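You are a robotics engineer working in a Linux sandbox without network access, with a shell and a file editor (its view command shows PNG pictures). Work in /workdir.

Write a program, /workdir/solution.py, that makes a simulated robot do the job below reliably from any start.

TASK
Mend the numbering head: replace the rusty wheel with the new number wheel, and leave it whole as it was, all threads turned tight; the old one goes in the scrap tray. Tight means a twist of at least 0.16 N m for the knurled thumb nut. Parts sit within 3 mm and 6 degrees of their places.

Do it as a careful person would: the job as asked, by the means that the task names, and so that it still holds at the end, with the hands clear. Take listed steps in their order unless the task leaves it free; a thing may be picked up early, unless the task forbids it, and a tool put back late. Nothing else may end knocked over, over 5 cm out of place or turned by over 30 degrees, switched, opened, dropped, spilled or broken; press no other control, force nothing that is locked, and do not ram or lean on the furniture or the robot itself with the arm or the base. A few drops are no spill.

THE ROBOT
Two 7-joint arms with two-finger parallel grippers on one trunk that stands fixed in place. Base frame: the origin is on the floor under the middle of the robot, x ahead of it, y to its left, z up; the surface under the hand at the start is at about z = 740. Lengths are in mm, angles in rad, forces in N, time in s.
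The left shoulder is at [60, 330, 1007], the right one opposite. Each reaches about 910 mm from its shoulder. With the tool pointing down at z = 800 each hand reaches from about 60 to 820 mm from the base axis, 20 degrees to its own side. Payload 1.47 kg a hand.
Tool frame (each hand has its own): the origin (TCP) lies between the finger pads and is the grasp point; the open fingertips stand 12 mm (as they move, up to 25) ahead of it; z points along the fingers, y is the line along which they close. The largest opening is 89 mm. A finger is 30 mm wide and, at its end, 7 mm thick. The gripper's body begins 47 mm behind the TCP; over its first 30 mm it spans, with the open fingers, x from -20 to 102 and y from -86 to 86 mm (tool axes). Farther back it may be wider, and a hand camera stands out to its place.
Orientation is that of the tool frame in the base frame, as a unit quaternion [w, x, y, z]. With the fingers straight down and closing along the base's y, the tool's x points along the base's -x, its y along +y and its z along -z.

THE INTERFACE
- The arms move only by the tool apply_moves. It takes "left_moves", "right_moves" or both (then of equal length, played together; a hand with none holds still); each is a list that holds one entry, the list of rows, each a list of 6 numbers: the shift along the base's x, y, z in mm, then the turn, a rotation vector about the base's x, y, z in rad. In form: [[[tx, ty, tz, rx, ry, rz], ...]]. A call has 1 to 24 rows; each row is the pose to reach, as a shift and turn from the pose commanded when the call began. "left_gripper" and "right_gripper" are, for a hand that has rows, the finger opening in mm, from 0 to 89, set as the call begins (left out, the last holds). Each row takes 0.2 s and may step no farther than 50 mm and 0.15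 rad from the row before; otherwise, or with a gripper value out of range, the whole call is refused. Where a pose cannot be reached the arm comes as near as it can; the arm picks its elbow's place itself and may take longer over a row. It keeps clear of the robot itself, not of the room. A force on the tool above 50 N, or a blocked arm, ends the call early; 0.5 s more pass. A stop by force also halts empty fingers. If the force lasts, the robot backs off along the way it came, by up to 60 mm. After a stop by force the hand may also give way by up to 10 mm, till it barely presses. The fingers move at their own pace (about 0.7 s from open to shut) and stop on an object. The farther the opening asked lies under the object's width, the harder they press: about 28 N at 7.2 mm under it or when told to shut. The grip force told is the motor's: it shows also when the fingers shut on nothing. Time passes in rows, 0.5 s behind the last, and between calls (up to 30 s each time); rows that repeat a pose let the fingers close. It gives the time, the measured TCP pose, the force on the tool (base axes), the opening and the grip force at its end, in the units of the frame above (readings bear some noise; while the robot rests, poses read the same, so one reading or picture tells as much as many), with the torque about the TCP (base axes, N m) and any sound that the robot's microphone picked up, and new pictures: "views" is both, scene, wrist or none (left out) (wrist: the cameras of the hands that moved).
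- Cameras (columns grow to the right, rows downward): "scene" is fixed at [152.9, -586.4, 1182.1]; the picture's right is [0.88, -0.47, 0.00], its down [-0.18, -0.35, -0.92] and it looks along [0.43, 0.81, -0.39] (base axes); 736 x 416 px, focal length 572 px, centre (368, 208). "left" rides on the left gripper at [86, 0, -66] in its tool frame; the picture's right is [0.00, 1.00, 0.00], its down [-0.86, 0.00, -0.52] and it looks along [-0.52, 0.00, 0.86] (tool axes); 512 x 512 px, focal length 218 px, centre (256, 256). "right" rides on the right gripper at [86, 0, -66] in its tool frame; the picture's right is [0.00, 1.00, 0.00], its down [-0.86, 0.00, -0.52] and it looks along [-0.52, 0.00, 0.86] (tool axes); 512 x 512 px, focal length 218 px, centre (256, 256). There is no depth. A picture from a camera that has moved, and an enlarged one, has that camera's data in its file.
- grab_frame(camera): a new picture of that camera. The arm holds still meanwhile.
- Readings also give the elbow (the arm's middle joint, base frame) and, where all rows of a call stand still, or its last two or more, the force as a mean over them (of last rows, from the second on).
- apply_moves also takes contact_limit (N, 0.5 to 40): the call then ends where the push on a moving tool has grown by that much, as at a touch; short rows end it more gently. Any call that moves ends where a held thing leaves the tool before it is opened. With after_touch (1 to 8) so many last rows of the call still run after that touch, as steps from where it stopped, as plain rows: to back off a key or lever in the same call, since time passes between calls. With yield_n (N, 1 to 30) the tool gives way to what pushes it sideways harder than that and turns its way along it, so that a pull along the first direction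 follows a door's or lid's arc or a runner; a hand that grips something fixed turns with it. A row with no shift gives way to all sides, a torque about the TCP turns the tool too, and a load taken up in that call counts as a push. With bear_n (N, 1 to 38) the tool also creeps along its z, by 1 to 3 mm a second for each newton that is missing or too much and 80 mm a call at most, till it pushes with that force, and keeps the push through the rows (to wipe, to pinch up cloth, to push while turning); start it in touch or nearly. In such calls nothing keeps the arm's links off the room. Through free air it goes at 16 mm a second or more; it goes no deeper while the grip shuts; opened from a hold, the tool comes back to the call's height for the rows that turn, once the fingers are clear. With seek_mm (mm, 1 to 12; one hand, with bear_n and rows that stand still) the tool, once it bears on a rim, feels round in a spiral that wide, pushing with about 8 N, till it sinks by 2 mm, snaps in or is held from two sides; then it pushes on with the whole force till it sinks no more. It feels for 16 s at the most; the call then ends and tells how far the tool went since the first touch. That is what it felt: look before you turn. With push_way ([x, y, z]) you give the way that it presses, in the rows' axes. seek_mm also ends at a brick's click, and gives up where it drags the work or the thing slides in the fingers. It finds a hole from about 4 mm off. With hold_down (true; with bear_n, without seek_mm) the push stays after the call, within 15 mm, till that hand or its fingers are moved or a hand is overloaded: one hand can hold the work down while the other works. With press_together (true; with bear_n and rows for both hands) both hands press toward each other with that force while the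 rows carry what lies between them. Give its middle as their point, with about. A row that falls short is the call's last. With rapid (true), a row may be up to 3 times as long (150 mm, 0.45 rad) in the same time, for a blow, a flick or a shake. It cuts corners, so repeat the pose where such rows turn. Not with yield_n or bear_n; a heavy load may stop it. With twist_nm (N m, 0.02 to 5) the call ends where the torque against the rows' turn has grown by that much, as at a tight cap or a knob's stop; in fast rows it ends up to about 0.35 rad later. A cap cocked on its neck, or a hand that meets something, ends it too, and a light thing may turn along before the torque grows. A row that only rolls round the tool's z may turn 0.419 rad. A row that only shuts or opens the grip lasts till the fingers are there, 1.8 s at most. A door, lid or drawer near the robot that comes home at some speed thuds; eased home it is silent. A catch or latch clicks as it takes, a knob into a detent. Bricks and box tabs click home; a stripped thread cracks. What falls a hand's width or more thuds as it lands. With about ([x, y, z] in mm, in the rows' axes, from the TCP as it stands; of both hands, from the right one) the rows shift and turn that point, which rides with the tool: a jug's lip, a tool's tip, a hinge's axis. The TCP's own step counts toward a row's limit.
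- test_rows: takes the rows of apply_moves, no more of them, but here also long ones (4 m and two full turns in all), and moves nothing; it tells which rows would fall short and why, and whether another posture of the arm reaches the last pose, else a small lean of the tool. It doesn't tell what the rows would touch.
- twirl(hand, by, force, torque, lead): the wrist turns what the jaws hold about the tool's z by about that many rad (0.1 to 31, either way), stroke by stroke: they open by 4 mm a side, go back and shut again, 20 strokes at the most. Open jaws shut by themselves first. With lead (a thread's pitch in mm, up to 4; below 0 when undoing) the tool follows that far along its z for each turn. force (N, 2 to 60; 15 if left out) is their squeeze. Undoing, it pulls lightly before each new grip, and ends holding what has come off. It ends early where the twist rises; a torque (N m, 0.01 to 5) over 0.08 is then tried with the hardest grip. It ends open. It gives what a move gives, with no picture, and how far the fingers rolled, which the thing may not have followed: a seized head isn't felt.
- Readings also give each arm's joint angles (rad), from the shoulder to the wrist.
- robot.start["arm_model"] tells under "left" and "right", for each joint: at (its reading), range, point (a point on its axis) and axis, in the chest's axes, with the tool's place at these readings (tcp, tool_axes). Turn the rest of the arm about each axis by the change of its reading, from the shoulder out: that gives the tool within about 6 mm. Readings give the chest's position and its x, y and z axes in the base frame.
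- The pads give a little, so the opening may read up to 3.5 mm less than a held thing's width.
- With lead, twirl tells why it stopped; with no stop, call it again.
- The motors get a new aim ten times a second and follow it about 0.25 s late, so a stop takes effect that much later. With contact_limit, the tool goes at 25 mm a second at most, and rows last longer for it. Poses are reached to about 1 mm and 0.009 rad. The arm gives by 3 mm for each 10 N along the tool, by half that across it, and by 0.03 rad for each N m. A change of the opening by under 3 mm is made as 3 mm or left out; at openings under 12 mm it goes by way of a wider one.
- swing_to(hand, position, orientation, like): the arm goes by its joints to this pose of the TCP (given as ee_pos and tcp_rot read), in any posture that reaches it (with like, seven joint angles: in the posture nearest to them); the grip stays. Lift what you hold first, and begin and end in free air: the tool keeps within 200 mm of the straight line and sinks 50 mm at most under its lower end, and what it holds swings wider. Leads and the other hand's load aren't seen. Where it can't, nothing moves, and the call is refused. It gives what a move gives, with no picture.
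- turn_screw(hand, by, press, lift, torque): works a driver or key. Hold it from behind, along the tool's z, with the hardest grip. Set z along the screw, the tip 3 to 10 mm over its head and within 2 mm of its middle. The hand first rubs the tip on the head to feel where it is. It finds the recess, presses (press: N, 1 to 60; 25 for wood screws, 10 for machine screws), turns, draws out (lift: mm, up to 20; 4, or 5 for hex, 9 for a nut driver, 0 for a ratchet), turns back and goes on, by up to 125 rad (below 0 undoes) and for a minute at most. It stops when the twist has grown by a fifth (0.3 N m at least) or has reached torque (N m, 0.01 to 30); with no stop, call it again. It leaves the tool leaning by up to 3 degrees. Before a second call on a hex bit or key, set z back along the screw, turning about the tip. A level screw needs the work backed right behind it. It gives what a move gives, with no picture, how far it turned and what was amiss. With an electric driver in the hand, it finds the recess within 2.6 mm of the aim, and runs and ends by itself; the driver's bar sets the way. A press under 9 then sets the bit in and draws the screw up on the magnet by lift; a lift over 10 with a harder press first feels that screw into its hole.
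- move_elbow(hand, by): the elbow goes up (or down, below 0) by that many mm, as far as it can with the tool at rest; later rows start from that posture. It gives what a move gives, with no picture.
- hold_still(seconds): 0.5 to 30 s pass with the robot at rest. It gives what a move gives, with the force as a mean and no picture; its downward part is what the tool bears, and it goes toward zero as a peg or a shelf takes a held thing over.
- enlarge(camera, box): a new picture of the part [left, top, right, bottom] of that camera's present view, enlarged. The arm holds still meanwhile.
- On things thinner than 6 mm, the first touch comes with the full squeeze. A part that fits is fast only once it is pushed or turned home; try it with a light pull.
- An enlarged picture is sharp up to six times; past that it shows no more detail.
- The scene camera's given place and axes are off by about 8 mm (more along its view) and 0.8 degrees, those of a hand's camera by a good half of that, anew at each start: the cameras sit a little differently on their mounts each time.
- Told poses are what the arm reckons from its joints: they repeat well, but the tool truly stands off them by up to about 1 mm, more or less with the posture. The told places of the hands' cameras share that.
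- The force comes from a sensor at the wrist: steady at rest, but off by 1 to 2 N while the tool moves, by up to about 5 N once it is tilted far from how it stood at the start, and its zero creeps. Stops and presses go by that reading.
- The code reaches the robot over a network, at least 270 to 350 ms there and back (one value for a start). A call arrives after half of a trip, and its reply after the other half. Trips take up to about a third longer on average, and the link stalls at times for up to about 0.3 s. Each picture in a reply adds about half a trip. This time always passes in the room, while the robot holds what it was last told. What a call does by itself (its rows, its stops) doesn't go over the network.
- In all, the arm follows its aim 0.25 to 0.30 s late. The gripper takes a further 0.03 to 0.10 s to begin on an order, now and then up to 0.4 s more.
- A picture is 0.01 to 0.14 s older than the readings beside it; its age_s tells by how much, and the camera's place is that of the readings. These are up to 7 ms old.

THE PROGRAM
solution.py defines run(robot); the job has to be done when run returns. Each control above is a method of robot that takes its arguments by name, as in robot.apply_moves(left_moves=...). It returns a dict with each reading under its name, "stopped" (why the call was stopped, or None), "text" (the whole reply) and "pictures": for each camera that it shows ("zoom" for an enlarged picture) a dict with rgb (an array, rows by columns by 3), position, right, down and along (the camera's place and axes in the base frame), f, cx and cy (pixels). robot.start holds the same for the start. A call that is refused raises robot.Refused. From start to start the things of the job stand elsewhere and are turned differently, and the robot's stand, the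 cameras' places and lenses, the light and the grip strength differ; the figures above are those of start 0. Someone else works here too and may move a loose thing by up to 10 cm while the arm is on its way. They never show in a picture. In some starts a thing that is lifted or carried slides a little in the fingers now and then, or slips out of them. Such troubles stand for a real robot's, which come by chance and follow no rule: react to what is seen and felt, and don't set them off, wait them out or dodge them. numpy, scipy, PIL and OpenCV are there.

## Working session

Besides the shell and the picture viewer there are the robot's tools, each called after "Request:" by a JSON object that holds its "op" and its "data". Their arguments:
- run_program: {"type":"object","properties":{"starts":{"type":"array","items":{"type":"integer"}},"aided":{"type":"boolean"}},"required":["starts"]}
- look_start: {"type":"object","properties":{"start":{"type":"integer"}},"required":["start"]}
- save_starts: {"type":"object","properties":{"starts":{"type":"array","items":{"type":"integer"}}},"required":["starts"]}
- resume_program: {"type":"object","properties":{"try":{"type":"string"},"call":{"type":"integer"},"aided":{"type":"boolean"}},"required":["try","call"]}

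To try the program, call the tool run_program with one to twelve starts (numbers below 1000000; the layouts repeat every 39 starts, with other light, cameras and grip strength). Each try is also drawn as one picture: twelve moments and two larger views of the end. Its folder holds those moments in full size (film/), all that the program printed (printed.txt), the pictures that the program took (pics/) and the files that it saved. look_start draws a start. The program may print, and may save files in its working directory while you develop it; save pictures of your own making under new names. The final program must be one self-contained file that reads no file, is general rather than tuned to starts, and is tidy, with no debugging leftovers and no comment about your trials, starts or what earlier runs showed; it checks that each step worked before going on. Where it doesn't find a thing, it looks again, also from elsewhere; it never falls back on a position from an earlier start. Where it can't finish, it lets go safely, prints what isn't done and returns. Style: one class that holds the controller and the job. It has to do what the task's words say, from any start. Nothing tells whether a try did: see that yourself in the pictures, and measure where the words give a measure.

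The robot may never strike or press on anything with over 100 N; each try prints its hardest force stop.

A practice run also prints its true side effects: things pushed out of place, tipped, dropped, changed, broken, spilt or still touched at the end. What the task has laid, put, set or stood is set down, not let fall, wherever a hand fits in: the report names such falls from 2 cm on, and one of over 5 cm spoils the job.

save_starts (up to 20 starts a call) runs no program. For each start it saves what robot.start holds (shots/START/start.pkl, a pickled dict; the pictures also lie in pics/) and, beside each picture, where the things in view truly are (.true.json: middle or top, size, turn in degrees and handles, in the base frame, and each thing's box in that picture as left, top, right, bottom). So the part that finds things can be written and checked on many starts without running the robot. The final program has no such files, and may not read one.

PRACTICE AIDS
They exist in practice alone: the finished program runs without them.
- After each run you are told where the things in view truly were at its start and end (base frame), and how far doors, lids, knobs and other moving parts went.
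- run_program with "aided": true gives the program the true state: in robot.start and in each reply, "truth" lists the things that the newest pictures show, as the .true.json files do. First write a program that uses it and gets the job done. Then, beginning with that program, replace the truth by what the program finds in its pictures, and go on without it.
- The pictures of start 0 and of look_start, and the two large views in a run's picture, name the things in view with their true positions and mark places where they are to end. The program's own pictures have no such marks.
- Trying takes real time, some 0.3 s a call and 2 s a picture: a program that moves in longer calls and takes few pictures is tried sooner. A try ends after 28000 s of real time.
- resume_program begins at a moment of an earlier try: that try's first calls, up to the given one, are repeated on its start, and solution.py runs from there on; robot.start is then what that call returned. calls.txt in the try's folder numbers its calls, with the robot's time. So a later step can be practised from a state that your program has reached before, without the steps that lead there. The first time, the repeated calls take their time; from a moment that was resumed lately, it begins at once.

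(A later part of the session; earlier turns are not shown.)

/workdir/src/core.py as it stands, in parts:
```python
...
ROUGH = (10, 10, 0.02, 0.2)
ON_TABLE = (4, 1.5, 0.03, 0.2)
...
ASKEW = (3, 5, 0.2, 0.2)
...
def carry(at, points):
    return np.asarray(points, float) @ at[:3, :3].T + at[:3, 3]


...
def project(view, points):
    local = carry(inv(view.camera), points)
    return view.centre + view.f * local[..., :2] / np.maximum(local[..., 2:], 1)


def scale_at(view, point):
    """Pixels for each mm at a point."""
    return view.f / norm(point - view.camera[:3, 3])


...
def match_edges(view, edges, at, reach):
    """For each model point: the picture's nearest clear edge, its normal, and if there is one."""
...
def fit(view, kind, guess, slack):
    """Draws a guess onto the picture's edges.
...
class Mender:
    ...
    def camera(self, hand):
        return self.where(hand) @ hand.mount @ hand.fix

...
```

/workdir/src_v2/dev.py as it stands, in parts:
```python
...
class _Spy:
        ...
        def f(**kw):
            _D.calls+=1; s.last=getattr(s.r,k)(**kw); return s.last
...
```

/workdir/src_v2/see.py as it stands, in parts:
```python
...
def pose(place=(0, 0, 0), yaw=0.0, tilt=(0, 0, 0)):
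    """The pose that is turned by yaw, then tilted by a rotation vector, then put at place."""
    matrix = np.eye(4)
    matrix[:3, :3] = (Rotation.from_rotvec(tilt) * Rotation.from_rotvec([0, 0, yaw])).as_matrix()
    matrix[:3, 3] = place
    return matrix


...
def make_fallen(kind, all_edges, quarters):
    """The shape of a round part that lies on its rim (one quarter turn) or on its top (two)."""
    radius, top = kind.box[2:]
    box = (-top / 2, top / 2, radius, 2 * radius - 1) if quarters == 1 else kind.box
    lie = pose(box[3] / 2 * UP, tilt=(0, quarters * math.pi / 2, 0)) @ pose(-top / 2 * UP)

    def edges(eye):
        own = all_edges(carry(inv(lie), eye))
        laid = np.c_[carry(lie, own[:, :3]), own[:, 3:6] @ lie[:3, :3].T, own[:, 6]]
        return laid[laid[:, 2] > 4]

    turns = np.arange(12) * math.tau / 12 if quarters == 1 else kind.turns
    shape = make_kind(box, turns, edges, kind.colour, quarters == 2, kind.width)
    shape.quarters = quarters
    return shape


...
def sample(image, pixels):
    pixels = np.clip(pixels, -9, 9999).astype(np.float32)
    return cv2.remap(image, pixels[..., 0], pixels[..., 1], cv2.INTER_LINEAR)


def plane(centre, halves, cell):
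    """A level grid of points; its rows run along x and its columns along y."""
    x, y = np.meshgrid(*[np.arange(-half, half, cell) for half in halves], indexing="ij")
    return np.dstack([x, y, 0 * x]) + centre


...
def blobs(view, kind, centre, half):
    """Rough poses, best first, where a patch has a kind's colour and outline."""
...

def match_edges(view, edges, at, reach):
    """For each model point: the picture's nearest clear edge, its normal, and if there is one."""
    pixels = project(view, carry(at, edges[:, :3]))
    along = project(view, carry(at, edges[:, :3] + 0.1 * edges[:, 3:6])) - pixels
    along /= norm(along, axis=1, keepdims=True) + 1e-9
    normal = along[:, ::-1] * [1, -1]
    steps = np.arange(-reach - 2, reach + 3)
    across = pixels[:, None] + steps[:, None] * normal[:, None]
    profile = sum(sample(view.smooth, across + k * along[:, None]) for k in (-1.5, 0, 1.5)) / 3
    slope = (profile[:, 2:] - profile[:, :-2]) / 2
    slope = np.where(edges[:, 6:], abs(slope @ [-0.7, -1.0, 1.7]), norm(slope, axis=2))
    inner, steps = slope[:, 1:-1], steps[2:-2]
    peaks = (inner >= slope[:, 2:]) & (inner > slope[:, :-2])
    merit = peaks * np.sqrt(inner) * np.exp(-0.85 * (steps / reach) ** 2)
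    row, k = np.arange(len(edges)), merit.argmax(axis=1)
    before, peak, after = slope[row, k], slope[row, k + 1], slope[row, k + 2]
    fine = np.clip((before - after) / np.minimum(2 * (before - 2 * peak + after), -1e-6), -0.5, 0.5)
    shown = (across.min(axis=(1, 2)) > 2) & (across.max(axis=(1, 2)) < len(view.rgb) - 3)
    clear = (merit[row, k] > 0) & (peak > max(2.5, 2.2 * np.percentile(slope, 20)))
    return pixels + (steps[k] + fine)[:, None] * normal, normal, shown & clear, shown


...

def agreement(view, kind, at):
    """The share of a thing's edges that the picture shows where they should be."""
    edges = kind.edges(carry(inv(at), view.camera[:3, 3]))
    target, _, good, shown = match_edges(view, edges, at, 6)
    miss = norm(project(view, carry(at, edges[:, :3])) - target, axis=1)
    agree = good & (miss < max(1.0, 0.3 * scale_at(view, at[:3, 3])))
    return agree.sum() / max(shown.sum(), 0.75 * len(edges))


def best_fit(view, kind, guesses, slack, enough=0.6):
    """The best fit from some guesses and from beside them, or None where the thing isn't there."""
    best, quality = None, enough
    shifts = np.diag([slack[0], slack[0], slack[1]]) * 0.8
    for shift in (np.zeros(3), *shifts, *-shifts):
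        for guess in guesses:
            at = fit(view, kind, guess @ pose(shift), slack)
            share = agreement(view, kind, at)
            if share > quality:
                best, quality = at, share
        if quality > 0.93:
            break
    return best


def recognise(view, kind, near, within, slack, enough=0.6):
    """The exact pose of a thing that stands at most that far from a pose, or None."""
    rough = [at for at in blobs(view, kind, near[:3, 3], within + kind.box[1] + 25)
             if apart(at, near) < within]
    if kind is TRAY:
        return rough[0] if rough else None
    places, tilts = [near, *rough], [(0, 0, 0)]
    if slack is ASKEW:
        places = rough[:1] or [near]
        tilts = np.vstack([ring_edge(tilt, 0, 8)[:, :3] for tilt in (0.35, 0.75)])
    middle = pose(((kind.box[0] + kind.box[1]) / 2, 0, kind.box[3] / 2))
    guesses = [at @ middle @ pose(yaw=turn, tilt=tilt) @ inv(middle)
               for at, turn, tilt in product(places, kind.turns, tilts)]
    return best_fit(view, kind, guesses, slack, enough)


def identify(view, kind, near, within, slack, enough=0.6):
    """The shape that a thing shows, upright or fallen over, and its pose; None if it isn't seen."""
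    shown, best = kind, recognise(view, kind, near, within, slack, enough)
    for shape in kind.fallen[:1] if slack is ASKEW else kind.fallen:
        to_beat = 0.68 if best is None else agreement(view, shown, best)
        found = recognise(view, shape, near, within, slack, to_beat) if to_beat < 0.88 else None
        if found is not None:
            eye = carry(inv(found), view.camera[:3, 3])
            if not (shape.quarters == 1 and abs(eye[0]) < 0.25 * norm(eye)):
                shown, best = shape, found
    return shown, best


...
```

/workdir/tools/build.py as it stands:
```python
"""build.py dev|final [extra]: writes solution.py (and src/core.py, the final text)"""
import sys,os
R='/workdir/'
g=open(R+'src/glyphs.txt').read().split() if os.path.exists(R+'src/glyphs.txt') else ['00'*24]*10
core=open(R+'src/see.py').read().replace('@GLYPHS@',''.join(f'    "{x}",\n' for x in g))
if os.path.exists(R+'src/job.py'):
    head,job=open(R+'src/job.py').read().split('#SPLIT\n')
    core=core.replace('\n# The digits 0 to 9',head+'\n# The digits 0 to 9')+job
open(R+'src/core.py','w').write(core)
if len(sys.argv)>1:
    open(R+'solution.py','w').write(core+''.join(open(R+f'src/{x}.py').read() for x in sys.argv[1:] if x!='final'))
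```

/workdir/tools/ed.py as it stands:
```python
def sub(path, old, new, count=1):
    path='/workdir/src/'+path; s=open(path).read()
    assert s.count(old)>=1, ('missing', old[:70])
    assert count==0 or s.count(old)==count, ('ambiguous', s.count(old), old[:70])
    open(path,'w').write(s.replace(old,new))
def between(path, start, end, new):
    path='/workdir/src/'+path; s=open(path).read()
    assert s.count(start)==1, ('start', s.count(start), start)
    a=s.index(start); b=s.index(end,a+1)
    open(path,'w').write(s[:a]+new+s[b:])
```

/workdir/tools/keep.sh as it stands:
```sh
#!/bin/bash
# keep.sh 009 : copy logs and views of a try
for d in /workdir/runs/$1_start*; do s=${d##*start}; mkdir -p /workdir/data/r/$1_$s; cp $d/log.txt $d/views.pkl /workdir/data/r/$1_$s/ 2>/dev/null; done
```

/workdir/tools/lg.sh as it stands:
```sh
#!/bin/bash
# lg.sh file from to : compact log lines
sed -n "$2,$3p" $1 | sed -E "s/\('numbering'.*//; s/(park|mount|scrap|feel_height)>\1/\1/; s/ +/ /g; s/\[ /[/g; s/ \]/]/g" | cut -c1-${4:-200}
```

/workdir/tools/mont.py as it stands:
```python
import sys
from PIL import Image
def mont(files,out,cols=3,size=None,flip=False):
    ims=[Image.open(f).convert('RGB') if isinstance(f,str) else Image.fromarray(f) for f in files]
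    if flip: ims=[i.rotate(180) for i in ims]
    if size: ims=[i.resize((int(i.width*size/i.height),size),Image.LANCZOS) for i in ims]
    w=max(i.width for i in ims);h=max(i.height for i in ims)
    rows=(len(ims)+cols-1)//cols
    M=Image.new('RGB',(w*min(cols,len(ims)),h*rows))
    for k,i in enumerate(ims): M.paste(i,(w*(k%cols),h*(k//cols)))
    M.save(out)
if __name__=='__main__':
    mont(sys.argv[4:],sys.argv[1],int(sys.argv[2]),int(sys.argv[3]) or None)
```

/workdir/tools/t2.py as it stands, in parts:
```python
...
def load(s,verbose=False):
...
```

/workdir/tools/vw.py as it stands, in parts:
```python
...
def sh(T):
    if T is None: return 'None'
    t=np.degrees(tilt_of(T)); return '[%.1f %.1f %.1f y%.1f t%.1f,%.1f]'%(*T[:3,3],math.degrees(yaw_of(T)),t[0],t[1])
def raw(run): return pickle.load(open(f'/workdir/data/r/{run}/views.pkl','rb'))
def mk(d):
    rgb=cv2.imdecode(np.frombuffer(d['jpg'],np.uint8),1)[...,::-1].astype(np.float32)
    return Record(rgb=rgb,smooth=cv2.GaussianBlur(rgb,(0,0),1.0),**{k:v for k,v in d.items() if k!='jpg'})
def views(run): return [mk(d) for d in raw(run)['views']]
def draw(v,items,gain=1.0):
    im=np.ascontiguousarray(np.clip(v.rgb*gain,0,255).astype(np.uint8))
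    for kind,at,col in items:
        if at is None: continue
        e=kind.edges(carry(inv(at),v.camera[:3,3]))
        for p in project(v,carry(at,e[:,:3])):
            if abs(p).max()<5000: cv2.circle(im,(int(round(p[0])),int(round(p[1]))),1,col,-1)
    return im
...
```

```bash
cd /workdir && tools/keep.sh 023; f=data/r/023_4/log.txt; n=$(grep -n 'SETBACK UP2' $f | tail -1 | cut -d: -f1); tools/lg.sh $f $n $((n+60)) 190
```

```text
== SETBACK UP2
184 339s r stand_up>stand_up>cross>cross [559.2 -299.5 903.9 y-176.3 t-0.0,0.1] aim[-0.2 -0.5 0.4] F[0.1 0.1 -1.4] M0.0 o40.5 j0.2,0.02 
185 LOOK p39 r stand_up>stand_up>see_held>look_at ('number wh', [559.0, -299.0, 885.0], 40.0, 180)
 FIT p39 WHEEL2 q0.74 n42 [559.5 -299.5 878.5 y-122.2 t-0.0,0.1]
186 347s r stand_up>stand_up>lower [560.1 -299.1 764.8 y-176.7 t-0.0,0.0] aim[-1.1 -0.9 0.] F[0.4 0. -0.6] M-0.01 o40.5 j0.1,0.07 CONTACT
187 348s r stand_up>stand_up>tip_over>let_go>wait [559.3 -299.9 764.7 y-176.7 t-0.0,0.0] aim[-0.3 -0.1 0.1] F[0.3 -0.2 -0.3] M0.0 o58.8 j0.1,0.07 
188 349s r stand_up>stand_up>tip_over [559.0 -300.0 769.2 y-176.7 t-0.0,0.0] aim[0. -0. 0.6] F[0.3 0.4 -0.6] M0.0 o58.8 j0.1,0.07 
189 352s r stand_up>stand_up>tip_over [550.8 -299.0 772.3 y-176.4 t3.6,-61.5] aim[0.3 -0.7 -0.5] F[2. 2.4 1.3] M-0.29 o58.8 j-0.2,0.13 
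190 353s r stand_up>stand_up>tip_over>grip>descend>lower [551.6 -298.9 766.0 y-176.4 t3.6,-61.5] aim[-0.5 -0.8 -0.2] F[1.8 2.2 1.7] M-0.27 o58.8 j-0.2,0.13 
191 355s r stand_up>stand_up>tip_over>grip>wait [551.3 -299.0 765.6 y-176.5 t3.9,-61.8] aim[-0.2 -0.7 0.2] F[2.1 2.6 1.6] M-0.32 o40.5 j-0.2,0.14 
192 356s r stand_up>stand_up>tip_over [551.1 -299.1 783.7 y-176.5 t3.9,-61.6] aim[0. -0.5 0.] F[1.8 2.6 0.4] M-0.32 o40.5 j-0.2,0.13 
193 359s r stand_up>stand_up>tip_over [607.9 -295.7 788.2 y-176.7 t-1.7,28.1] aim[-0.3 -0.6 -0.3] F[-0.3 0.2 -2.8] M0.0 o40.5 j0.2,0.07 
194 361s r stand_up>stand_up>tip_over>lower [608.0 -296.0 769.6 y-176.7 t-1.7,28.1] aim[-0.4 -0.4 0.] F[-0.9 -0.2 -1.6] M-0.02 o40.5 j0.2,0.07 CONTACT
195 362s r stand_up>stand_up>tip_over>let_go>wait [608.0 -296.0 769.5 y-176.7 t-1.7,28.1] aim[-0.4 -0.4 0.1] F[-0.5 -0.4 -2.] M-0.02 o58.8 j0.2,0.07 
196 363s r stand_up>stand_up>tip_over [607.9 -296.2 774.5 y-176.7 t-1.7,28.0] aim[-0.3 -0.2 0.1] F[-0.1 -0.5 -1.9] M-0.03 o58.8 j0.2,0.07 
197 366s r stand_up>stand_up>tip_over [562.9 -298.6 772.8 y-176.5 t3.8,-61.9] aim[0.2 -0.4 -1.] F[2.2 2.2 2.] M-0.27 o58.8 j-0.3,0.21 
198 368s r stand_up>stand_up>tip_over>grip>descend>lower [562.9 -298.9 765.6 y-176.5 t3.8,-61.9] aim[0.2 -0.1 0.2] F[2.1 2.7 1.8] M-0.32 o58.8 j-0.2,0.21 
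199 369s r stand_up>stand_up>tip_over>grip>wait [562.9 -299.0 765.9 y-176.5 t3.7,-62.1] aim[0.2 0. -0.1] F[1.9 2.7 1.9] M-0.33 o0.0 j-0.2,0.21 
200 370s r stand_up>stand_up>tip_over>grip>wait [562.9 -299.0 766.0 y-176.7 t3.6,-62.1] aim[0.2 0. -0.2] F[2. 2.6 1.7] M-0.33 o51.7 j-0.2,0.21 
== SETBACK the fingers missed the number wheel
== FIND number wheel real 680
 BEST r [581.8 -297.5 765.0 y-176.7 t0.0,0.0] 0.0
201 373s r find>find>cross>cross>rise [562.5 -298.2 904.3 y-176.7 t3.7,-61.9] aim[0.6 -0.8 0.2] F[2.2 2.3 2.] M-0.29 o51.7 j-0.3,0.10 
202 375s r find>find>cross>cross [581.8 -297.4 904.4 y-176.4 t-0.1,-0.0] aim[0. -0.1 0.1] F[0.2 0.4 -0.6] M-0.01 o69.7 j-0.3,-0.06 
203 LOOK p40 r find>find>search>sight>spot
204 LOOK p41 r find>find>search>sight>look_at
 FIT p41 WHEEL q0.22 n21 None
 FIT p41 WHEEL2 q0.21 n21 None
 FIT p41 WHEEL1 q0.65 n168 None
 FIT p41 WHEEL q0.42 n336 None
 FIT p41 WHEEL2 q0.44 n336 None
205 388s r find>find>search>cross>cross [582.0 -297.4 999.0 y-21.7 t-0.1,-0.1] aim[-0.2 -0.1 0.4] F[-0.2 0.2 -1.3] M0.0 o88.4 j-0.1,-2.71 
206 LOOK p42 r find>find>search>sight>spot
207 LOOK p43 r find>find>search>sight>look_at
 FIT p43 WHEEL q0.23 n42 None
 FIT p43 WHEEL2 q0.24 n42 None
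 FIT p43 WHEEL1 q0.65 n168 None
 FIT p43 WHEEL q0.46 n336 None
 FIT p43 WHEEL2 q0.45 n336 None
208 LOOK p44 r find>find>search>sight>look_at
 FIT p44 WHEEL q0.17 n21 None
 FIT p44 WHEEL2 q0.17 n21 None
 FIT p44 WHEEL1 q0.35 n168 None
209 LOOK p45 r find>find>search>sight>look_at
 FIT p45 WHEEL q0.29 n42 None
 FIT p45 WHEEL2 q0.29 n42 None
 FIT p45 WHEEL1 q0.42 n168 None
210 LOOK p46 r find>find>search>sight>look_at
 FIT p46 WHEEL q0.36 n42 None
 FIT p46 WHEEL2 q0.32 n42 None
 FIT p46 WHEEL1 q0.35 n252 None
211 LOOK p47 r find>find>search>sight>look_at
 FIT p47 WHEEL q0.20 n42 None
 FIT p47 WHEEL2 q0.18 n42 None
 FIT p47 WHEEL1 q0.18 n252 None
212 LOOK p48 r find>find>search>sight>look_at
 FIT p48 WHEEL q0.14 n42 None
 FIT p48 WHEEL2 q0.13 n42 None
 FIT p48 WHEEL1 q0.13 n252 None
213 414s r find>find>search>cross>cross [581.8 -297.1 999.2 y-96.2 t-0.1,0.1] aim[0. -0.4 0.3] F[-0.3 0.5 -0.5] M0.01 o88.4 j-0.1,-1.41 
214 LOOK p49 r find>find>search>sight>spot
```

```bash
cd /workdir && cat tools/vw.py; python3 tools/vw.py a1 023_4:39,41,43; python3 - <<'E'
import pickle
for s in ('4','1','3','7','38'):
    v=pickle.load(open(f'/workdir/data/r/023_{s}/views.pkl','rb'))['views']
    for i,x in enumerate(v):
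        if 'stand_up' in x['stack']:
            for j in (i,i+1):
                h=v[j]['hand'][:3,3]
                print(s,j,[(t['name'][:6],t['centre'],t['yaw'],t['tilt']) for t in v[j]['truth'] if 'centre' in t and (t['centre'][0]-h[0])**2+(t['centre'][1]-h[1])**2<70**2])
E
```

```text
"""helpers for views.pkl"""
import sys,pickle,cv2,numpy as np,os
sys.path[:0]=['/workdir/src','/workdir/tools']
from core import *
import core
for _k in ('WHEEL','RUSTY','NUT'):
    for _n,_s in zip('21',getattr(core,_k).fallen): setattr(core,_k+_n,_s)
from mont import mont
np.set_printoptions(suppress=True,linewidth=200,precision=2)
def sh(T):
    if T is None: return 'None'
    t=np.degrees(tilt_of(T)); return '[%.1f %.1f %.1f y%.1f t%.1f,%.1f]'%(*T[:3,3],math.degrees(yaw_of(T)),t[0],t[1])
def raw(run): return pickle.load(open(f'/workdir/data/r/{run}/views.pkl','rb'))
def mk(d):
    rgb=cv2.imdecode(np.frombuffer(d['jpg'],np.uint8),1)[...,::-1].astype(np.float32)
    return Record(rgb=rgb,smooth=cv2.GaussianBlur(rgb,(0,0),1.0),**{k:v for k,v in d.items() if k!='jpg'})
def views(run): return [mk(d) for d in raw(run)['views']]
def draw(v,items,gain=1.0):
    im=np.ascontiguousarray(np.clip(v.rgb*gain,0,255).astype(np.uint8))
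    for kind,at,col in items:
        if at is None: continue
        e=kind.edges(carry(inv(at),v.camera[:3,3]))
        for p in project(v,carry(at,e[:,:3])):
            if abs(p).max()<5000: cv2.circle(im,(int(round(p[0])),int(round(p[1]))),1,col,-1)
    return im
def show(v,gain=1.0):
    return draw(v,[(getattr(core,f[0]),f[3] if f[3] is not None else f[1][0],(0,255,0) if f[3] is not None else (255,0,0)) for f in sorted(v.fits,key=lambda f:-f[4])[:1]],gain)
if __name__=='__main__':
    ims=[]
    for a in sys.argv[2:]:
        run,ps=a.split(':'); R=raw(run)['views']
        for p in ps.split(','):
            im=show(mk(R[int(p)])); cv2.putText(im,f'{run}:{p}',(5,25),0,0.8,(255,255,0),2); ims.append(im)
    mont(ims,'/workdir/view/'+sys.argv[1]+'.png',min(len(ims),3 if len(ims)<7 else 4),440 if len(ims)<7 else 340)
4 21 [('knurle', [415.0, 22.0, 887.0], 132.0, 180)]
4 22 [('knurle', [447.0, 55.0, 748.0], 133.0, 0)]
4 35 [('number', [562.0, 47.0, 883.0], 179.0, 170), ('end pl', [517.0, 72.0, 744.0], -109.0, 0)]
4 36 [('number', [481.0, -19.0, 746.0], 178.0, 180)]
4 39 [('number', [559.0, -299.0, 885.0], 40.0, 180)]
4 40 [('number', [607.0, -310.0, 760.0], 128.0, 90)]
1 52 [('new nu', [371.0, -62.0, 886.0], -124.0, 180)]
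1 53 [('new nu', [408.0, -92.0, 760.0], 178.0, 90)]
3 68 [('number', [395.0, 93.0, 885.0], -38.0, 179)]
3 69 [('number', [429.0, 131.0, 760.0], -107.0, 90)]
3 133 [('number', [395.0, 93.0, 900.0], -56.0, 90)]
3 134 [('number', [417.0, 107.0, 746.0], -56.0, 0)]
7 61 [('new nu', [526.0, -154.0, 885.0], -68.0, 180)]
7 62 [('new nu', [577.0, -150.0, 746.0], 176.0, 0)]
7 74 [('new nu', [394.0, -93.0, 886.0], -16.0, 180)]
7 75 [('new nu', [426.0, -147.0, 746.0], 57.0, 0)]
38 36 [('knurle', [444.0, 50.0, 894.0], 136.0, 90)]
38 37 [('knurle', [461.0, 66.0, 748.0], -149.0, 0)]
38 58 [('number', [416.0, 21.0, 885.0], 81.0, 180)]
38 59 [('number', [463.0, 59.0, 746.0], 117.0, 0)]
```

View /workdir/view/a1.png

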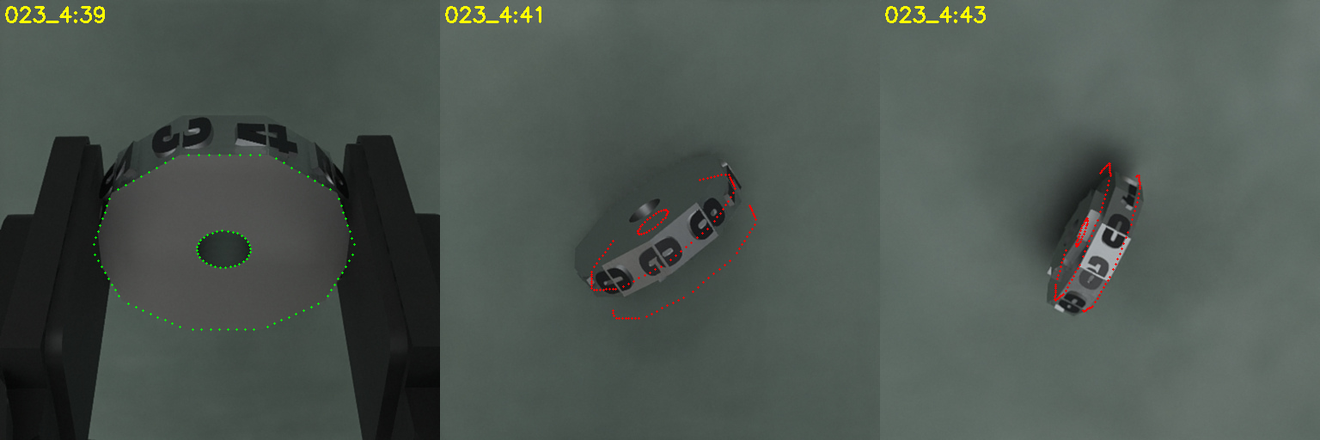

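```bash
cd /workdir && cat > /tmp/st.py <<'E'
import sys,glob,pickle; sys.path.insert(0,'/workdir/tools')
from vw import *
import collections
res=collections.defaultdict(list)
for d in sorted(glob.glob('/workdir/data/r/02[0-3]_*')):
    run=d.split('/')[-1]
    for i,v in enumerate(raw(run)['views']):
        for name,gs,slack,r,q in v['fits']:
            if name[-1] not in '12' or not v['truth']: continue
            key={'WHE':'umber wheel','RUS':'rusty','NUT':'nut'}[name[:3]]
            near=[t for t in v['truth'] if key in t['name'] and min(norm(np.array(t['centre'][:2])-g[:2,3]) for g in gs)<25 and t['centre'][2]<777+10*(t['tilt']>10)]
            want=90 if name[-1]=='1' else 180
            ok=any(abs(t['tilt']-want)<(15 if want==90 else 50) for t in near)
            res[name,ok,slack==ASKEW].append((round(q,2),run[1:]+':'+str(i)))
for k in sorted(res):
    L=sorted(res[k],reverse=not k[1]); print(k,len(L),*[f'{q} {n};' for q,n in L[:14 if k[1] else 6]])
E
python3 /tmp/st.py; f=data/r/023_13/log.txt; n=$(grep -n 'DROP' $f | head -1 | cut -d: -f1); tools/lg.sh $f $n $((n+30)) 190
```

```text
('NUT1', False, False) 7 0.88 23_38:36; 0.78 20_2:98; 0.62 20_2:99; 0.46 20_2:101; 0.41 20_1:24; 0.39 23_4:24;
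('NUT1', True, False) 3 0.83 23_38:35; 0.93 23_38:31; 0.96 23_38:34;
('NUT2', False, False) 15 0.96 20_2:107; 0.95 20_13:23; 0.94 23_4:21; 0.94 20_2:103; 0.91 23_35:98; 0.91 22_31:19;
('NUT2', True, False) 8 0.39 20_2:101; 0.9 20_4:19; 0.9 22_31:17; 0.9 23_4:19; 0.94 23_4:20; 0.97 20_2:102; 0.97 20_4:20; 0.97 22_31:18;
('NUT2', True, True) 1 0.93 20_2:101;
('RUSTY1', False, False) 3 0.37 23_38:69; 0.35 23_1:39; 0.02 23_35:55;
('RUSTY1', True, False) 36 0.7 23_38:68; 0.82 23_38:99; 0.83 23_38:146; 0.84 23_38:105; 0.84 23_38:129; 0.84 23_38:149; 0.84 23_38:71; 0.84 23_38:79; 0.84 23_38:84; 0.85 23_38:121; 0.85 23_38:122; 0.85 23_38:124; 0.85 23_38:74; 0.85 23_38:81;
('RUSTY2', False, False) 40 0.87 23_36:42; 0.59 23_1:39; 0.38 23_38:134; 0.37 23_38:100; 0.36 23_38:123; 0.36 23_38:121;
('RUSTY2', False, True) 1 0.32 23_38:68;
('RUSTY2', True, False) 4 0.92 23_7:51; 0.94 23_36:46; 0.96 23_36:39; 0.98 23_36:36;
('WHEEL1', False, False) 338 1.0 20_1:105; 0.99 20_1:89; 0.98 20_1:57; 0.93 20_1:78; 0.91 22_27:10; 0.87 23_3:53;
('WHEEL1', True, False) 24 0.35 20_1:50; 0.37 23_1:67; 0.37 23_1:85; 0.37 23_3:70; 0.51 23_3:117; 0.54 23_1:69; 0.65 20_1:114; 0.65 23_4:41; 0.65 23_4:43; 0.66 23_1:113; 0.66 23_3:85; 0.67 23_1:99; 0.67 23_4:58; 0.69 23_4:50;
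('WHEEL2', False, False) 366 0.93 20_0:75; 0.91 23_7:61; 0.9 23_3:68; 0.88 23_7:74; 0.86 23_1:52; 0.85 23_38:58;
('WHEEL2', False, True) 61 1.0 23_3:71; 0.99 23_1:58; 0.54 23_3:84; 0.5 23_3:92; 0.5 23_3:116; 0.46 23_7:71;
('WHEEL2', True, False) 16 0.54 23_4:33; 0.61 20_0:73; 0.88 23_1:50; 0.89 23_7:59; 0.91 23_7:72; 0.94 23_38:56; 0.94 23_3:64; 0.96 23_4:37; 0.98 23_1:51; 0.98 23_4:34; 0.98 23_7:60; 0.98 23_7:73; 0.99 20_0:74; 0.99 23_38:57;
('WHEEL2', True, True) 2 0.87 20_0:73; 0.97 23_4:33;
== DROP thumb nut 37 [('knurl', [557.0, -38.0, 773.0], 6)]
== SETBACK D-thu
== FIND thumb nut real 390
76 142s r find>find>see_on_shaft>cross>cross [564.2 -3.3 905.6 y10.8 t0.2,0.0] aim[0.3 -0.5 0.1] F[0.1 -0.1 -0.3] M-0.01 o55.9 j0.4,-2.64 
77 LOOK p16 r find>find>see_on_shaft>see_head
 FIT p16 STAND q0.86 n7 [564.5 -3.8 740.3 y-7.3 t-0.1,-0.1]
78 LOOK p17 r find>find>see_on_shaft>look_at
 FIT p17 NUT q0.12 n28 None
 BEST l [561.4 -51.9 797.3 y96.9 t11.4,1.4] 96.9
79 146s r find>find>rest>cross>cross [440.3 -459.1 1080.8 y-55.4 t-0.1,0.1] aim[-0.3 -0.8 0.] F[0. -0.3 -0.3] M0.01 o55.9 j-0.1,-2.48 
80 150s l find>find>cross>cross [560.7 -52.0 906.2 y97.0 t0.1,0.5] aim[0.6 0.1 -0.3] F[0.4 -0.3 0.2] M0.01 o69.9 j0.2,-0.74 
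81 LOOK p18 l find>find>search>sight>spot
82 LOOK p19 l find>find>search>sight>look_at ('knurled t', [557.0, -38.0, 773.0], -43.0, 6)
 FIT p19 NUT q0.90 n14 [556.2 -37.4 768.3 y0.0 t3.0,-0.4]
== find None
 BEST l [556.2 -48.6 797.3 y90.0 t11.5,0.0] 95.0
 BEST l [556.2 -37.4 807.7 y75.0 t0.0,0.0] 138.9
83 153s l pick_up>pick_up>drag_free>cross>cross [555.3 -37.7 905.9 y74.9 t0.3,0.0] aim[0.8 0.3 -0.1] F[0.3 -0.2 0.1] M0.0 o0.0 j0.3,-1.11 
84 156s l pick_up>pick_up>drag_free>lower [556.0 -37.8 853.2 y75.0 t0.4,0.2] aim[0.2 0.4 0.] F[0.1 -0.3 0.8] M0.0 o0.0 j0.2,-1.09 CONTACT
85 157s l pick_up>pick_up>drag_free>lower [555.9 -37.8 853.2 y75.0 t0.3,0.1] aim[0.3 0.4 0.] F[-0.1 0. 1.] M0.0 o0.0 j0.2,-1.09 CONTACT
== SETBACK the thumb nut is hemmed in
== FIND thumb nut real 413
 BEST l [556.2 -48.6 797.3 y90.0 t11.5,0.0] 95.0
86 159s l find>find>cross>cross>rise [555.8 -37.2 905.7 y75.0 t0.2,0.1] aim[0.3 -0.2 0.1] F[-0.2 -0.3 -0.2] M0.0 o0.0 j0.3,-1.10 
87 160s l find>find>cross>cross [556.1 -48.6 905.3 y90.2 t0.2,0.3] aim[0.1 -0. 0.4] F[-0.3 -0.1 0.1] M-0.01 o69.9 j0.2,-0.84 
88 LOOK p20 l find>find>search>sight>spot
89 LOOK p21 l find>find>search>sight>look_at ('knurled t', [557.0, -38.0, 773.0], -43.0, 6)
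 FIT p21 NUT q0.92 n14 [556.2 -37.4 768.2 y0.0 t2.8,-0.3]
== find None
 BEST l [556.2 -48.7 797.3 y90.0 t11.5,0.0] 94.2
 BEST l [556.2 -37.4 807.7 y75.0 t0.0,0.0] 138.2
```

```bash
cd /workdir && python3 tools/vw.py a1 022_27:10 023_3:53,70,71,117 023_1:58,67,69; for r in 023_3:70 023_3:71 023_1:58 022_27:10 023_3:53; do grep -A6 "LOOK p${r#*:} " data/r/${r%:*}/log.txt | grep "p${r#*:} " | cut -c1-150; done
```

```text
222   LOOK p70 r find>find>search>sight>look_at ('number wh', [429.0, 131.0, 760.0], -107.0, 90)
    FIT p70 WHEEL q0.26 n42 None
    FIT p70 WHEEL2 q0.21 n42 None
    FIT p70 WHEEL1 q0.37 n168 None
    FIT p70 WHEEL q0.45 n336 None
    FIT p70 WHEEL2 q0.46 n336 None
223   LOOK p71 r find>find>search>sight>look_at
    FIT p71 WHEEL q0.52 n42 None
    FIT p71 WHEEL2 q0.29 n42 None
    FIT p71 WHEEL1 q0.29 n168 None
    FIT p71 WHEEL q0.26 n336 None
    FIT p71 WHEEL2 q1.00 n192 [447.3 -43.9 757.7 y-10.4 t42.1,-13.1]
233   LOOK p58 l find>find>search>sight>look_at
    FIT p58 WHEEL q0.12 n42 None
    FIT p58 WHEEL2 q0.12 n42 None
    FIT p58 WHEEL1 q0.13 n168 None
    FIT p58 WHEEL q0.46 n336 None
    FIT p58 WHEEL2 q0.99 n48 [261.0 -230.8 755.7 y25.6 t-0.3,-43.9]
13   LOOK p10 l survey>sight>look_at
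    FIT p10 WHEEL q0.17 n42 None
    FIT p10 WHEEL2 q0.18 n42 None
    FIT p10 WHEEL1 q0.91 n252 [777.7 -22.9 758.5 y-123.3 t0.1,-0.2]
179   LOOK p53 l find>find>search>sight>look_at
    FIT p53 WHEEL q0.29 n42 None
    FIT p53 WHEEL2 q0.25 n42 None
    FIT p53 WHEEL1 q0.87 n168 [606.3 -169.9 789.8 y146.2 t-0.6,-0.9]
    FIT p53 WHEEL q0.37 n336 None
    FIT p53 WHEEL2 q0.33 n336 None
```

View /workdir/view/a1.png

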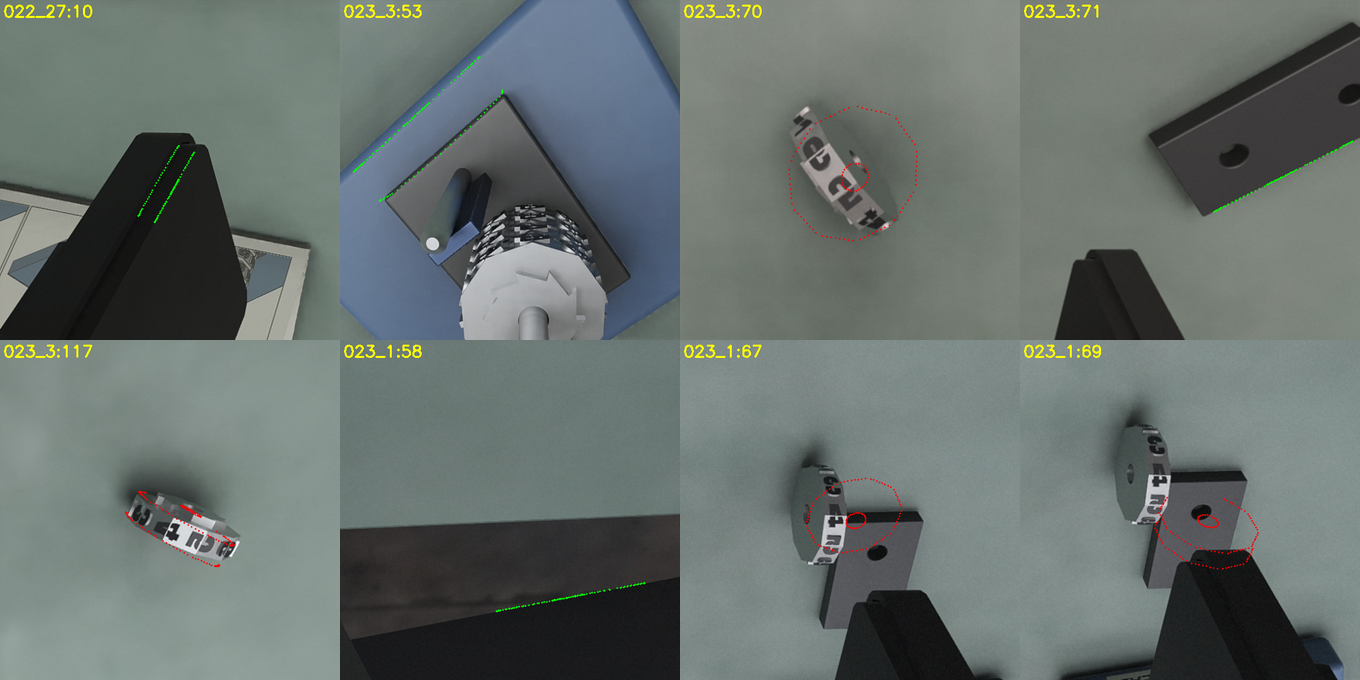

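```bash
cd /workdir && cat > /tmp/sp.py <<'E'
import sys,glob,pickle; sys.path.insert(0,'/workdir/tools')
from vw import *
import collections
def spread(view,kind,at):
    edges = kind.edges(carry(inv(at), view.camera[:3, 3]))
    target, normal, good, shown = match_edges(view, edges, at, 6)
    miss = norm(project(view, carry(at, edges[:, :3])) - target, axis=1)
    agree = good & (miss < max(1.0, 0.3 * scale_at(view, at[:3, 3])))
    return np.linalg.eigvalsh(normal[agree].T@normal[agree])[0]/max(agree.sum(),1)
res=collections.defaultdict(list)
for d in sorted(glob.glob('/workdir/data/r/02[0-3]_*')):
    run=d.split('/')[-1]
    for i,v in enumerate(raw(run)['views']):
        fs=[f for f in v['fits'] if f[3] is not None]
        if not fs: continue
        V=mk(v)
        for name,gs,slack,r,q in fs:
            res[name].append((round(spread(V,getattr(core,name),r),2),run[1:]+':'+str(i)))
for k in sorted(res):
    L=sorted(res[k]); print(k,len(L),*[f'{q} {n};' for q,n in L[:16 if k[-1]=='1' else 5]])
E
python3 /tmp/sp.py
```

```text
HEAD 137 0.33 23_35:3; 0.34 22_15:3; 0.36 20_1:3; 0.36 23_1:3; 0.38 20_13:3;
NUT 201 0.34 22_26:21; 0.35 20_0:100; 0.35 20_4:15; 0.36 20_13:15; 0.36 22_21:15;
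NUT1 5 0.02 20_2:98; 0.1 23_38:31; 0.35 23_38:34; 0.41 23_38:35; 0.49 23_38:36;
NUT2 22 0.39 20_13:20; 0.43 23_35:96; 0.45 20_13:21; 0.45 20_13:22; 0.45 22_31:19;
PLATE 247 0.26 22_31:65; 0.28 23_3:144; 0.29 22_29:57; 0.29 22_31:26; 0.29 23_7:18;
RUSTY 92 0.36 22_15:30; 0.36 22_21:26; 0.37 20_4:38; 0.37 20_9:34; 0.37 22_15:36;
RUSTY1 36 0.1 23_38:68; 0.22 23_38:71; 0.26 23_38:141; 0.26 23_38:76; 0.27 23_38:86; 0.28 23_38:107; 0.28 23_38:126; 0.29 23_38:112; 0.29 23_38:115; 0.29 23_38:139; 0.29 23_38:94; 0.3 23_38:131; 0.31 23_38:79; 0.31 23_38:91; 0.32 23_38:110; 0.32 23_38:129;
RUSTY2 6 0.38 23_36:42; 0.42 23_36:39; 0.44 23_36:36; 0.44 23_7:51; 0.46 20_9:36;
STAND 278 0.33 23_35:81; 0.34 22_26:55; 0.34 23_35:50; 0.35 22_26:45; 0.35 22_26:47;
WHEEL 426 0.28 20_2:64; 0.31 20_0:56; 0.31 20_0:57; 0.32 22_25:40; 0.35 20_0:71;
WHEEL1 68 0.0 20_13:100; 0.0 20_13:101; 0.0 20_13:112; 0.0 20_13:45; 0.0 20_13:46; 0.0 20_13:52; 0.0 20_13:55; 0.0 20_13:63; 0.0 20_13:67; 0.0 20_13:69; 0.0 20_13:81; 0.0 20_13:85; 0.0 20_13:87; 0.0 20_13:91; 0.0 20_13:92; 0.0 20_1:105;
WHEEL2 29 0.0 23_1:58; 0.0 23_3:71; 0.31 23_4:35; 0.36 20_0:75; 0.37 23_4:34;
```

```bash
cd /workdir && cat > /tmp/e.py <<'E'
import sys; sys.path.insert(0,'/workdir/tools')
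from ed import *
between('see.py','def agreement(','def best_fit(','''def agreement(view, kind, at):
    """The share of a thing's edges that the picture shows; parallel lines alone don't count."""
    edges = kind.edges(carry(inv(at), view.camera[:3, 3]))
    target, normal, good, shown = match_edges(view, edges, at, 6)
    miss = norm(project(view, carry(at, edges[:, :3])) - target, axis=1)
    agree = good & (miss < max(1.0, 0.3 * scale_at(view, at[:3, 3])))
    if np.linalg.eigvalsh(normal[agree].T @ normal[agree])[0] < 0.14 * agree.sum():
        return 0.0
    return agree.sum() / max(shown.sum(), 0.75 * len(edges))


''')
between('see.py','def match_edges(','    steps = np.arange(-reach','''def trace(view, edges, at, shifts=0):
    """Where a thing's edges lie in the picture, and which way they run there."""
    pixels = project(view, carry(at, edges[:, :3]) + shifts)
    along = project(view, carry(at, edges[:, :3] + 0.1 * edges[:, 3:6]) + shifts) - pixels
    return pixels, along / (norm(along, axis=-1, keepdims=True) + 1e-9)


def scan(view, kind, near, within):
    """Rough poses, best first, at which a thing's edges run along those in the picture."""
    soft = cv2.GaussianBlur(view.rgb, (0, 0), max(1.0, 0.45 * scale_at(view, near[:3, 3])))
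    down, right = np.gradient(soft, axis=(0, 1))
    grain = np.dstack([(down ** 2 - right ** 2).sum(axis=2), -2 * (down * right).sum(axis=2)])
    strength = norm(grain, axis=2, keepdims=True)
    grain /= strength + 8 * np.median(strength) + 1e-3
    shifts = plane(0, (within, within), 1.5).reshape(-1, 1, 3)
    found = []
    for turn in kind.turns:
        at = near @ pose(yaw=turn)
        pixels, along = trace(view, kind.edges(carry(inv(at), view.camera[:3, 3])), at, shifts)
        cos, sin = np.moveaxis(along, -1, 0)
        score = (sample(grain, pixels) * np.dstack([cos ** 2 - sin ** 2, 2 * cos * sin]))
        score = score.mean(axis=(1, 2))
        found.append((score.max(), pose(shifts[score.argmax(), 0]) @ at))
    return [at for _, at in sorted(found, key=lambda entry: -entry[0])]


def match_edges(view, edges, at, reach):
    """For each model point: the picture's nearest clear edge, its normal, and if there is one."""
    pixels, along = trace(view, edges, at)
    normal = along[:, ::-1] * [1, -1]
''')
sub('see.py','''    rough = [at for at in blobs(view, kind, near[:3, 3], within''','''    if kind.quarters == 1:
        return best_fit(view, kind, scan(view, kind, near, within)[:6], ON_TABLE, enough)
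    rough = [at for at in blobs(view, kind, near[:3, 3], within''')
sub('see.py','np.arange(12) * math.tau / 12 if quarters == 1','np.arange(48) * math.tau / 48 if quarters == 1')
between('see.py','''        if found is not None:
            eye = carry(inv(found)''','    return shown, best','''        if found is not None:
            shown, best = shape, found
''')
E
python3 /tmp/e.py && python3 tools/build.py dev && cat > /tmp/t1.py <<'E'
import sys,glob,pickle,time; sys.path.insert(0,'/workdir/tools')
from vw import *
from multiprocessing import Pool
def job(d):
    out=[]; run=d.split('/')[-1]; k=0
    for i,v in enumerate(raw(run)['views']):
        for name,gs,slack,r,q in v['fits']:
            if name[-1]!='1' or not v['truth'] or 'see_held' in v['stack']: continue
            key={'WHE':'umber wheel','RUS':'rusty','NUT':'nut'}[name[:3]]
            near=[t for t in v['truth'] if key in t['name'] and norm(np.array(t['centre'][:2])-gs[0][:2,3])<45 and abs(t['tilt']-90)<15]
            k+=1
            if not near and k%4: continue
            V=mk(v); kind=getattr(core,name); t0=time.time()
            f=recognise(V,kind,gs[0],35 if slack==ROUGH else 15,slack,0.1)
            q2=agreement(V,kind,f) if f is not None else 0
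            err=norm(np.array(near[0]['centre'][:2])-f[:2,3]) if near and f is not None else -1
            out.append((bool(near),round(q2,2),round(q,2),round(err,1),name,run[1:]+':'+str(i),round(time.time()-t0,1)))
    return out
if __name__=='__main__':
    R=sum(Pool(2).map(job,sorted(glob.glob('/workdir/data/r/018_*')+glob.glob('/workdir/data/r/02[0-3]_*')),1),[])
    T=sorted(r for r in R if r[0]); F=sorted((r for r in R if not r[0]),reverse=True)
    print(len(T),len(F)); [print(*r) for r in T[:24]]; print(max(r[3] for r in T[24:])); [print(*r) for r in F[:8]]
E
OMP_NUM_THREADS=1 python3 /tmp/t1.py
```

```text
69 87
True 0 0.37 -1 WHEEL1 23_1:85 2.1
True 0 0.51 -1 WHEEL1 23_3:117 2.2
True 0 0.66 -1 WHEEL1 23_1:113 2.2
True 0 0.69 -1 WHEEL1 23_1:135 2.3
True 0 0.7 -1 RUSTY1 23_38:68 2.1
True 0 0.88 -1 RUSTY1 23_38:96 2.2
True 0 0.88 -1 WHEEL1 23_1:54 2.1
True 0.2 0.66 5.0 WHEEL1 23_3:85 2.1
True 0.22 0.86 28.2 RUSTY1 23_38:102 2.2
True 0.24 0.85 27.9 RUSTY1 23_38:81 2.2
True 0.25 0.93 1.6 NUT1 23_38:31 2.8
True 0.31 0.73 10.2 WHEEL1 23_4:73 2.2
True 0.33 0.37 0.6 WHEEL1 23_3:70 2.1
True 0.34 0.22 47.5 WHEEL1 23_1:80 2.2
True 0.35 0.69 3.1 WHEEL1 23_4:50 2.4
True 0.35 0.75 15.6 WHEEL1 23_4:109 2.2
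True 0.36 0.27 46.4 WHEEL1 23_1:55 2.1
True 0.58 0.67 10.0 WHEEL1 23_4:58 2.2
True 0.65 0.65 0.5 WHEEL1 23_4:41 2.3
True 0.72 0.74 3.1 WHEEL1 23_3:131 2.2
True 0.76 0.65 0.9 WHEEL1 23_4:43 2.4
True 0.81 0.81 2.0 WHEEL1 23_1:79 2.2
True 0.82 0.37 1.2 WHEEL1 23_1:67 2.1
True 0.82 0.81 0.9 WHEEL1 23_3:132 0.8
2.9
False 0.6 0.51 -1 WHEEL1 23_4:52 2.3
False 0.57 0.44 -1 WHEEL1 23_1:68 2.1
False 0.44 0.4 -1 WHEEL1 23_1:118 2.3
False 0.43 0.41 -1 WHEEL1 20_1:95 2.1
False 0.41 0.43 -1 NUT1 18_8:75 0.8
False 0.4 0.69 -1 WHEEL1 20_1:76 2.1
False 0.39 0.4 -1 WHEEL1 20_3:10 2.0
False 0.38 0.7 -1 WHEEL1 23_1:155 2.7
```

```bash
cd /workdir && cat > /tmp/t2.py <<'E'
import sys; sys.path.insert(0,'/workdir/tools')
from vw import *
ims=[]
for a in sys.argv[1:]:
    run,p=a.split(':'); v=raw('0'+run)['views'][int(p)]; V=mk(v)
    name,gs,slack,r,q=[f for f in v['fits'] if f[0][-1]=='1'][0]; kind=getattr(core,name)
    c=scan(V,kind,gs[0],35); f=[fit(V,kind,g,ON_TABLE) for g in c[:6]]; Q=[agreement(V,kind,x) for x in f]
    eye=carry(inv(c[0]),V.camera[:3,3])
    print(a,sh(gs[0]),sh(c[0]),np.round(Q,2),'eye %.2f scale %.1f'%(eye[0]/norm(eye),scale_at(V,c[0][:3,3])))
    im=draw(V,[(kind,c[0],(255,0,0)),(kind,f[int(np.argmax(Q))],(0,255,0))]); u,w=np.clip(project(V,carry(c[0],[0,0,20])).astype(int),170,len(im)-170)
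    im=im[w-170:w+170,u-170:u+170].copy(); cv2.putText(im,a,(5,25),0,0.8,(255,255,0),2); ims.append(im)
mont(ims,'/workdir/view/a1.png',4,340)
E
python3 /tmp/t2.py 23_1:54 23_38:96 23_38:102 23_3:70 23_4:41 23_4:73 23_4:58 23_3:117
```

```text
23_1:54 [408.0 -93.1 740.5 y80.0 t0.0,0.0] [419.5 -96.6 740.5 y-92.5 t0.0,0.0] [0. 0. 0. 0. 0. 0.] eye 0.01 scale 4.4
23_38:96 [619.9 -173.2 739.6 y0.0 t0.0,0.0] [641.9 -151.2 739.6 y-90.0 t0.0,0.0] [0. 0. 0. 0. 0. 0.] eye 0.05 scale 4.7
23_38:102 [618.6 -173.6 739.6 y0.0 t0.0,0.0] [643.6 -151.6 739.6 y-90.0 t0.0,0.0] [0. 0. 0. 0. 0. 0.] eye 0.05 scale 4.7
23_3:70 [427.5 129.1 740.7 y0.0 t0.0,0.0] [431.5 131.6 740.7 y-15.0 t0.0,0.0] [0.33 0.   0.28 0.19 0.   0.  ] eye 0.18 scale 4.4
23_4:41 [604.3 -312.0 739.5 y40.0 t0.0,0.0] [606.8 -309.5 739.5 y-140.0 t0.0,0.0] [0.62 0.44 0.62 0.44 0.23 0.  ] eye -0.27 scale 4.4
23_4:73 [609.8 -311.2 739.5 y45.0 t0.0,0.0] [606.3 -308.7 739.5 y-142.5 t0.0,0.0] [0.   0.   0.   0.   0.   0.28] eye 0.07 scale 2.4
23_4:58 [615.7 -319.9 739.5 y0.0 t0.0,0.0] [604.7 -306.9 739.5 y-142.5 t0.0,0.0] [0.   0.   0.   0.   0.   0.37] eye -0.02 scale 3.0
23_3:117 [429.9 130.5 740.7 y155.0 t0.0,0.0] [429.4 133.0 740.7 y162.5 t0.0,0.0] [0. 0. 0. 0. 0. 0.] eye 0.13 scale 3.3
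```

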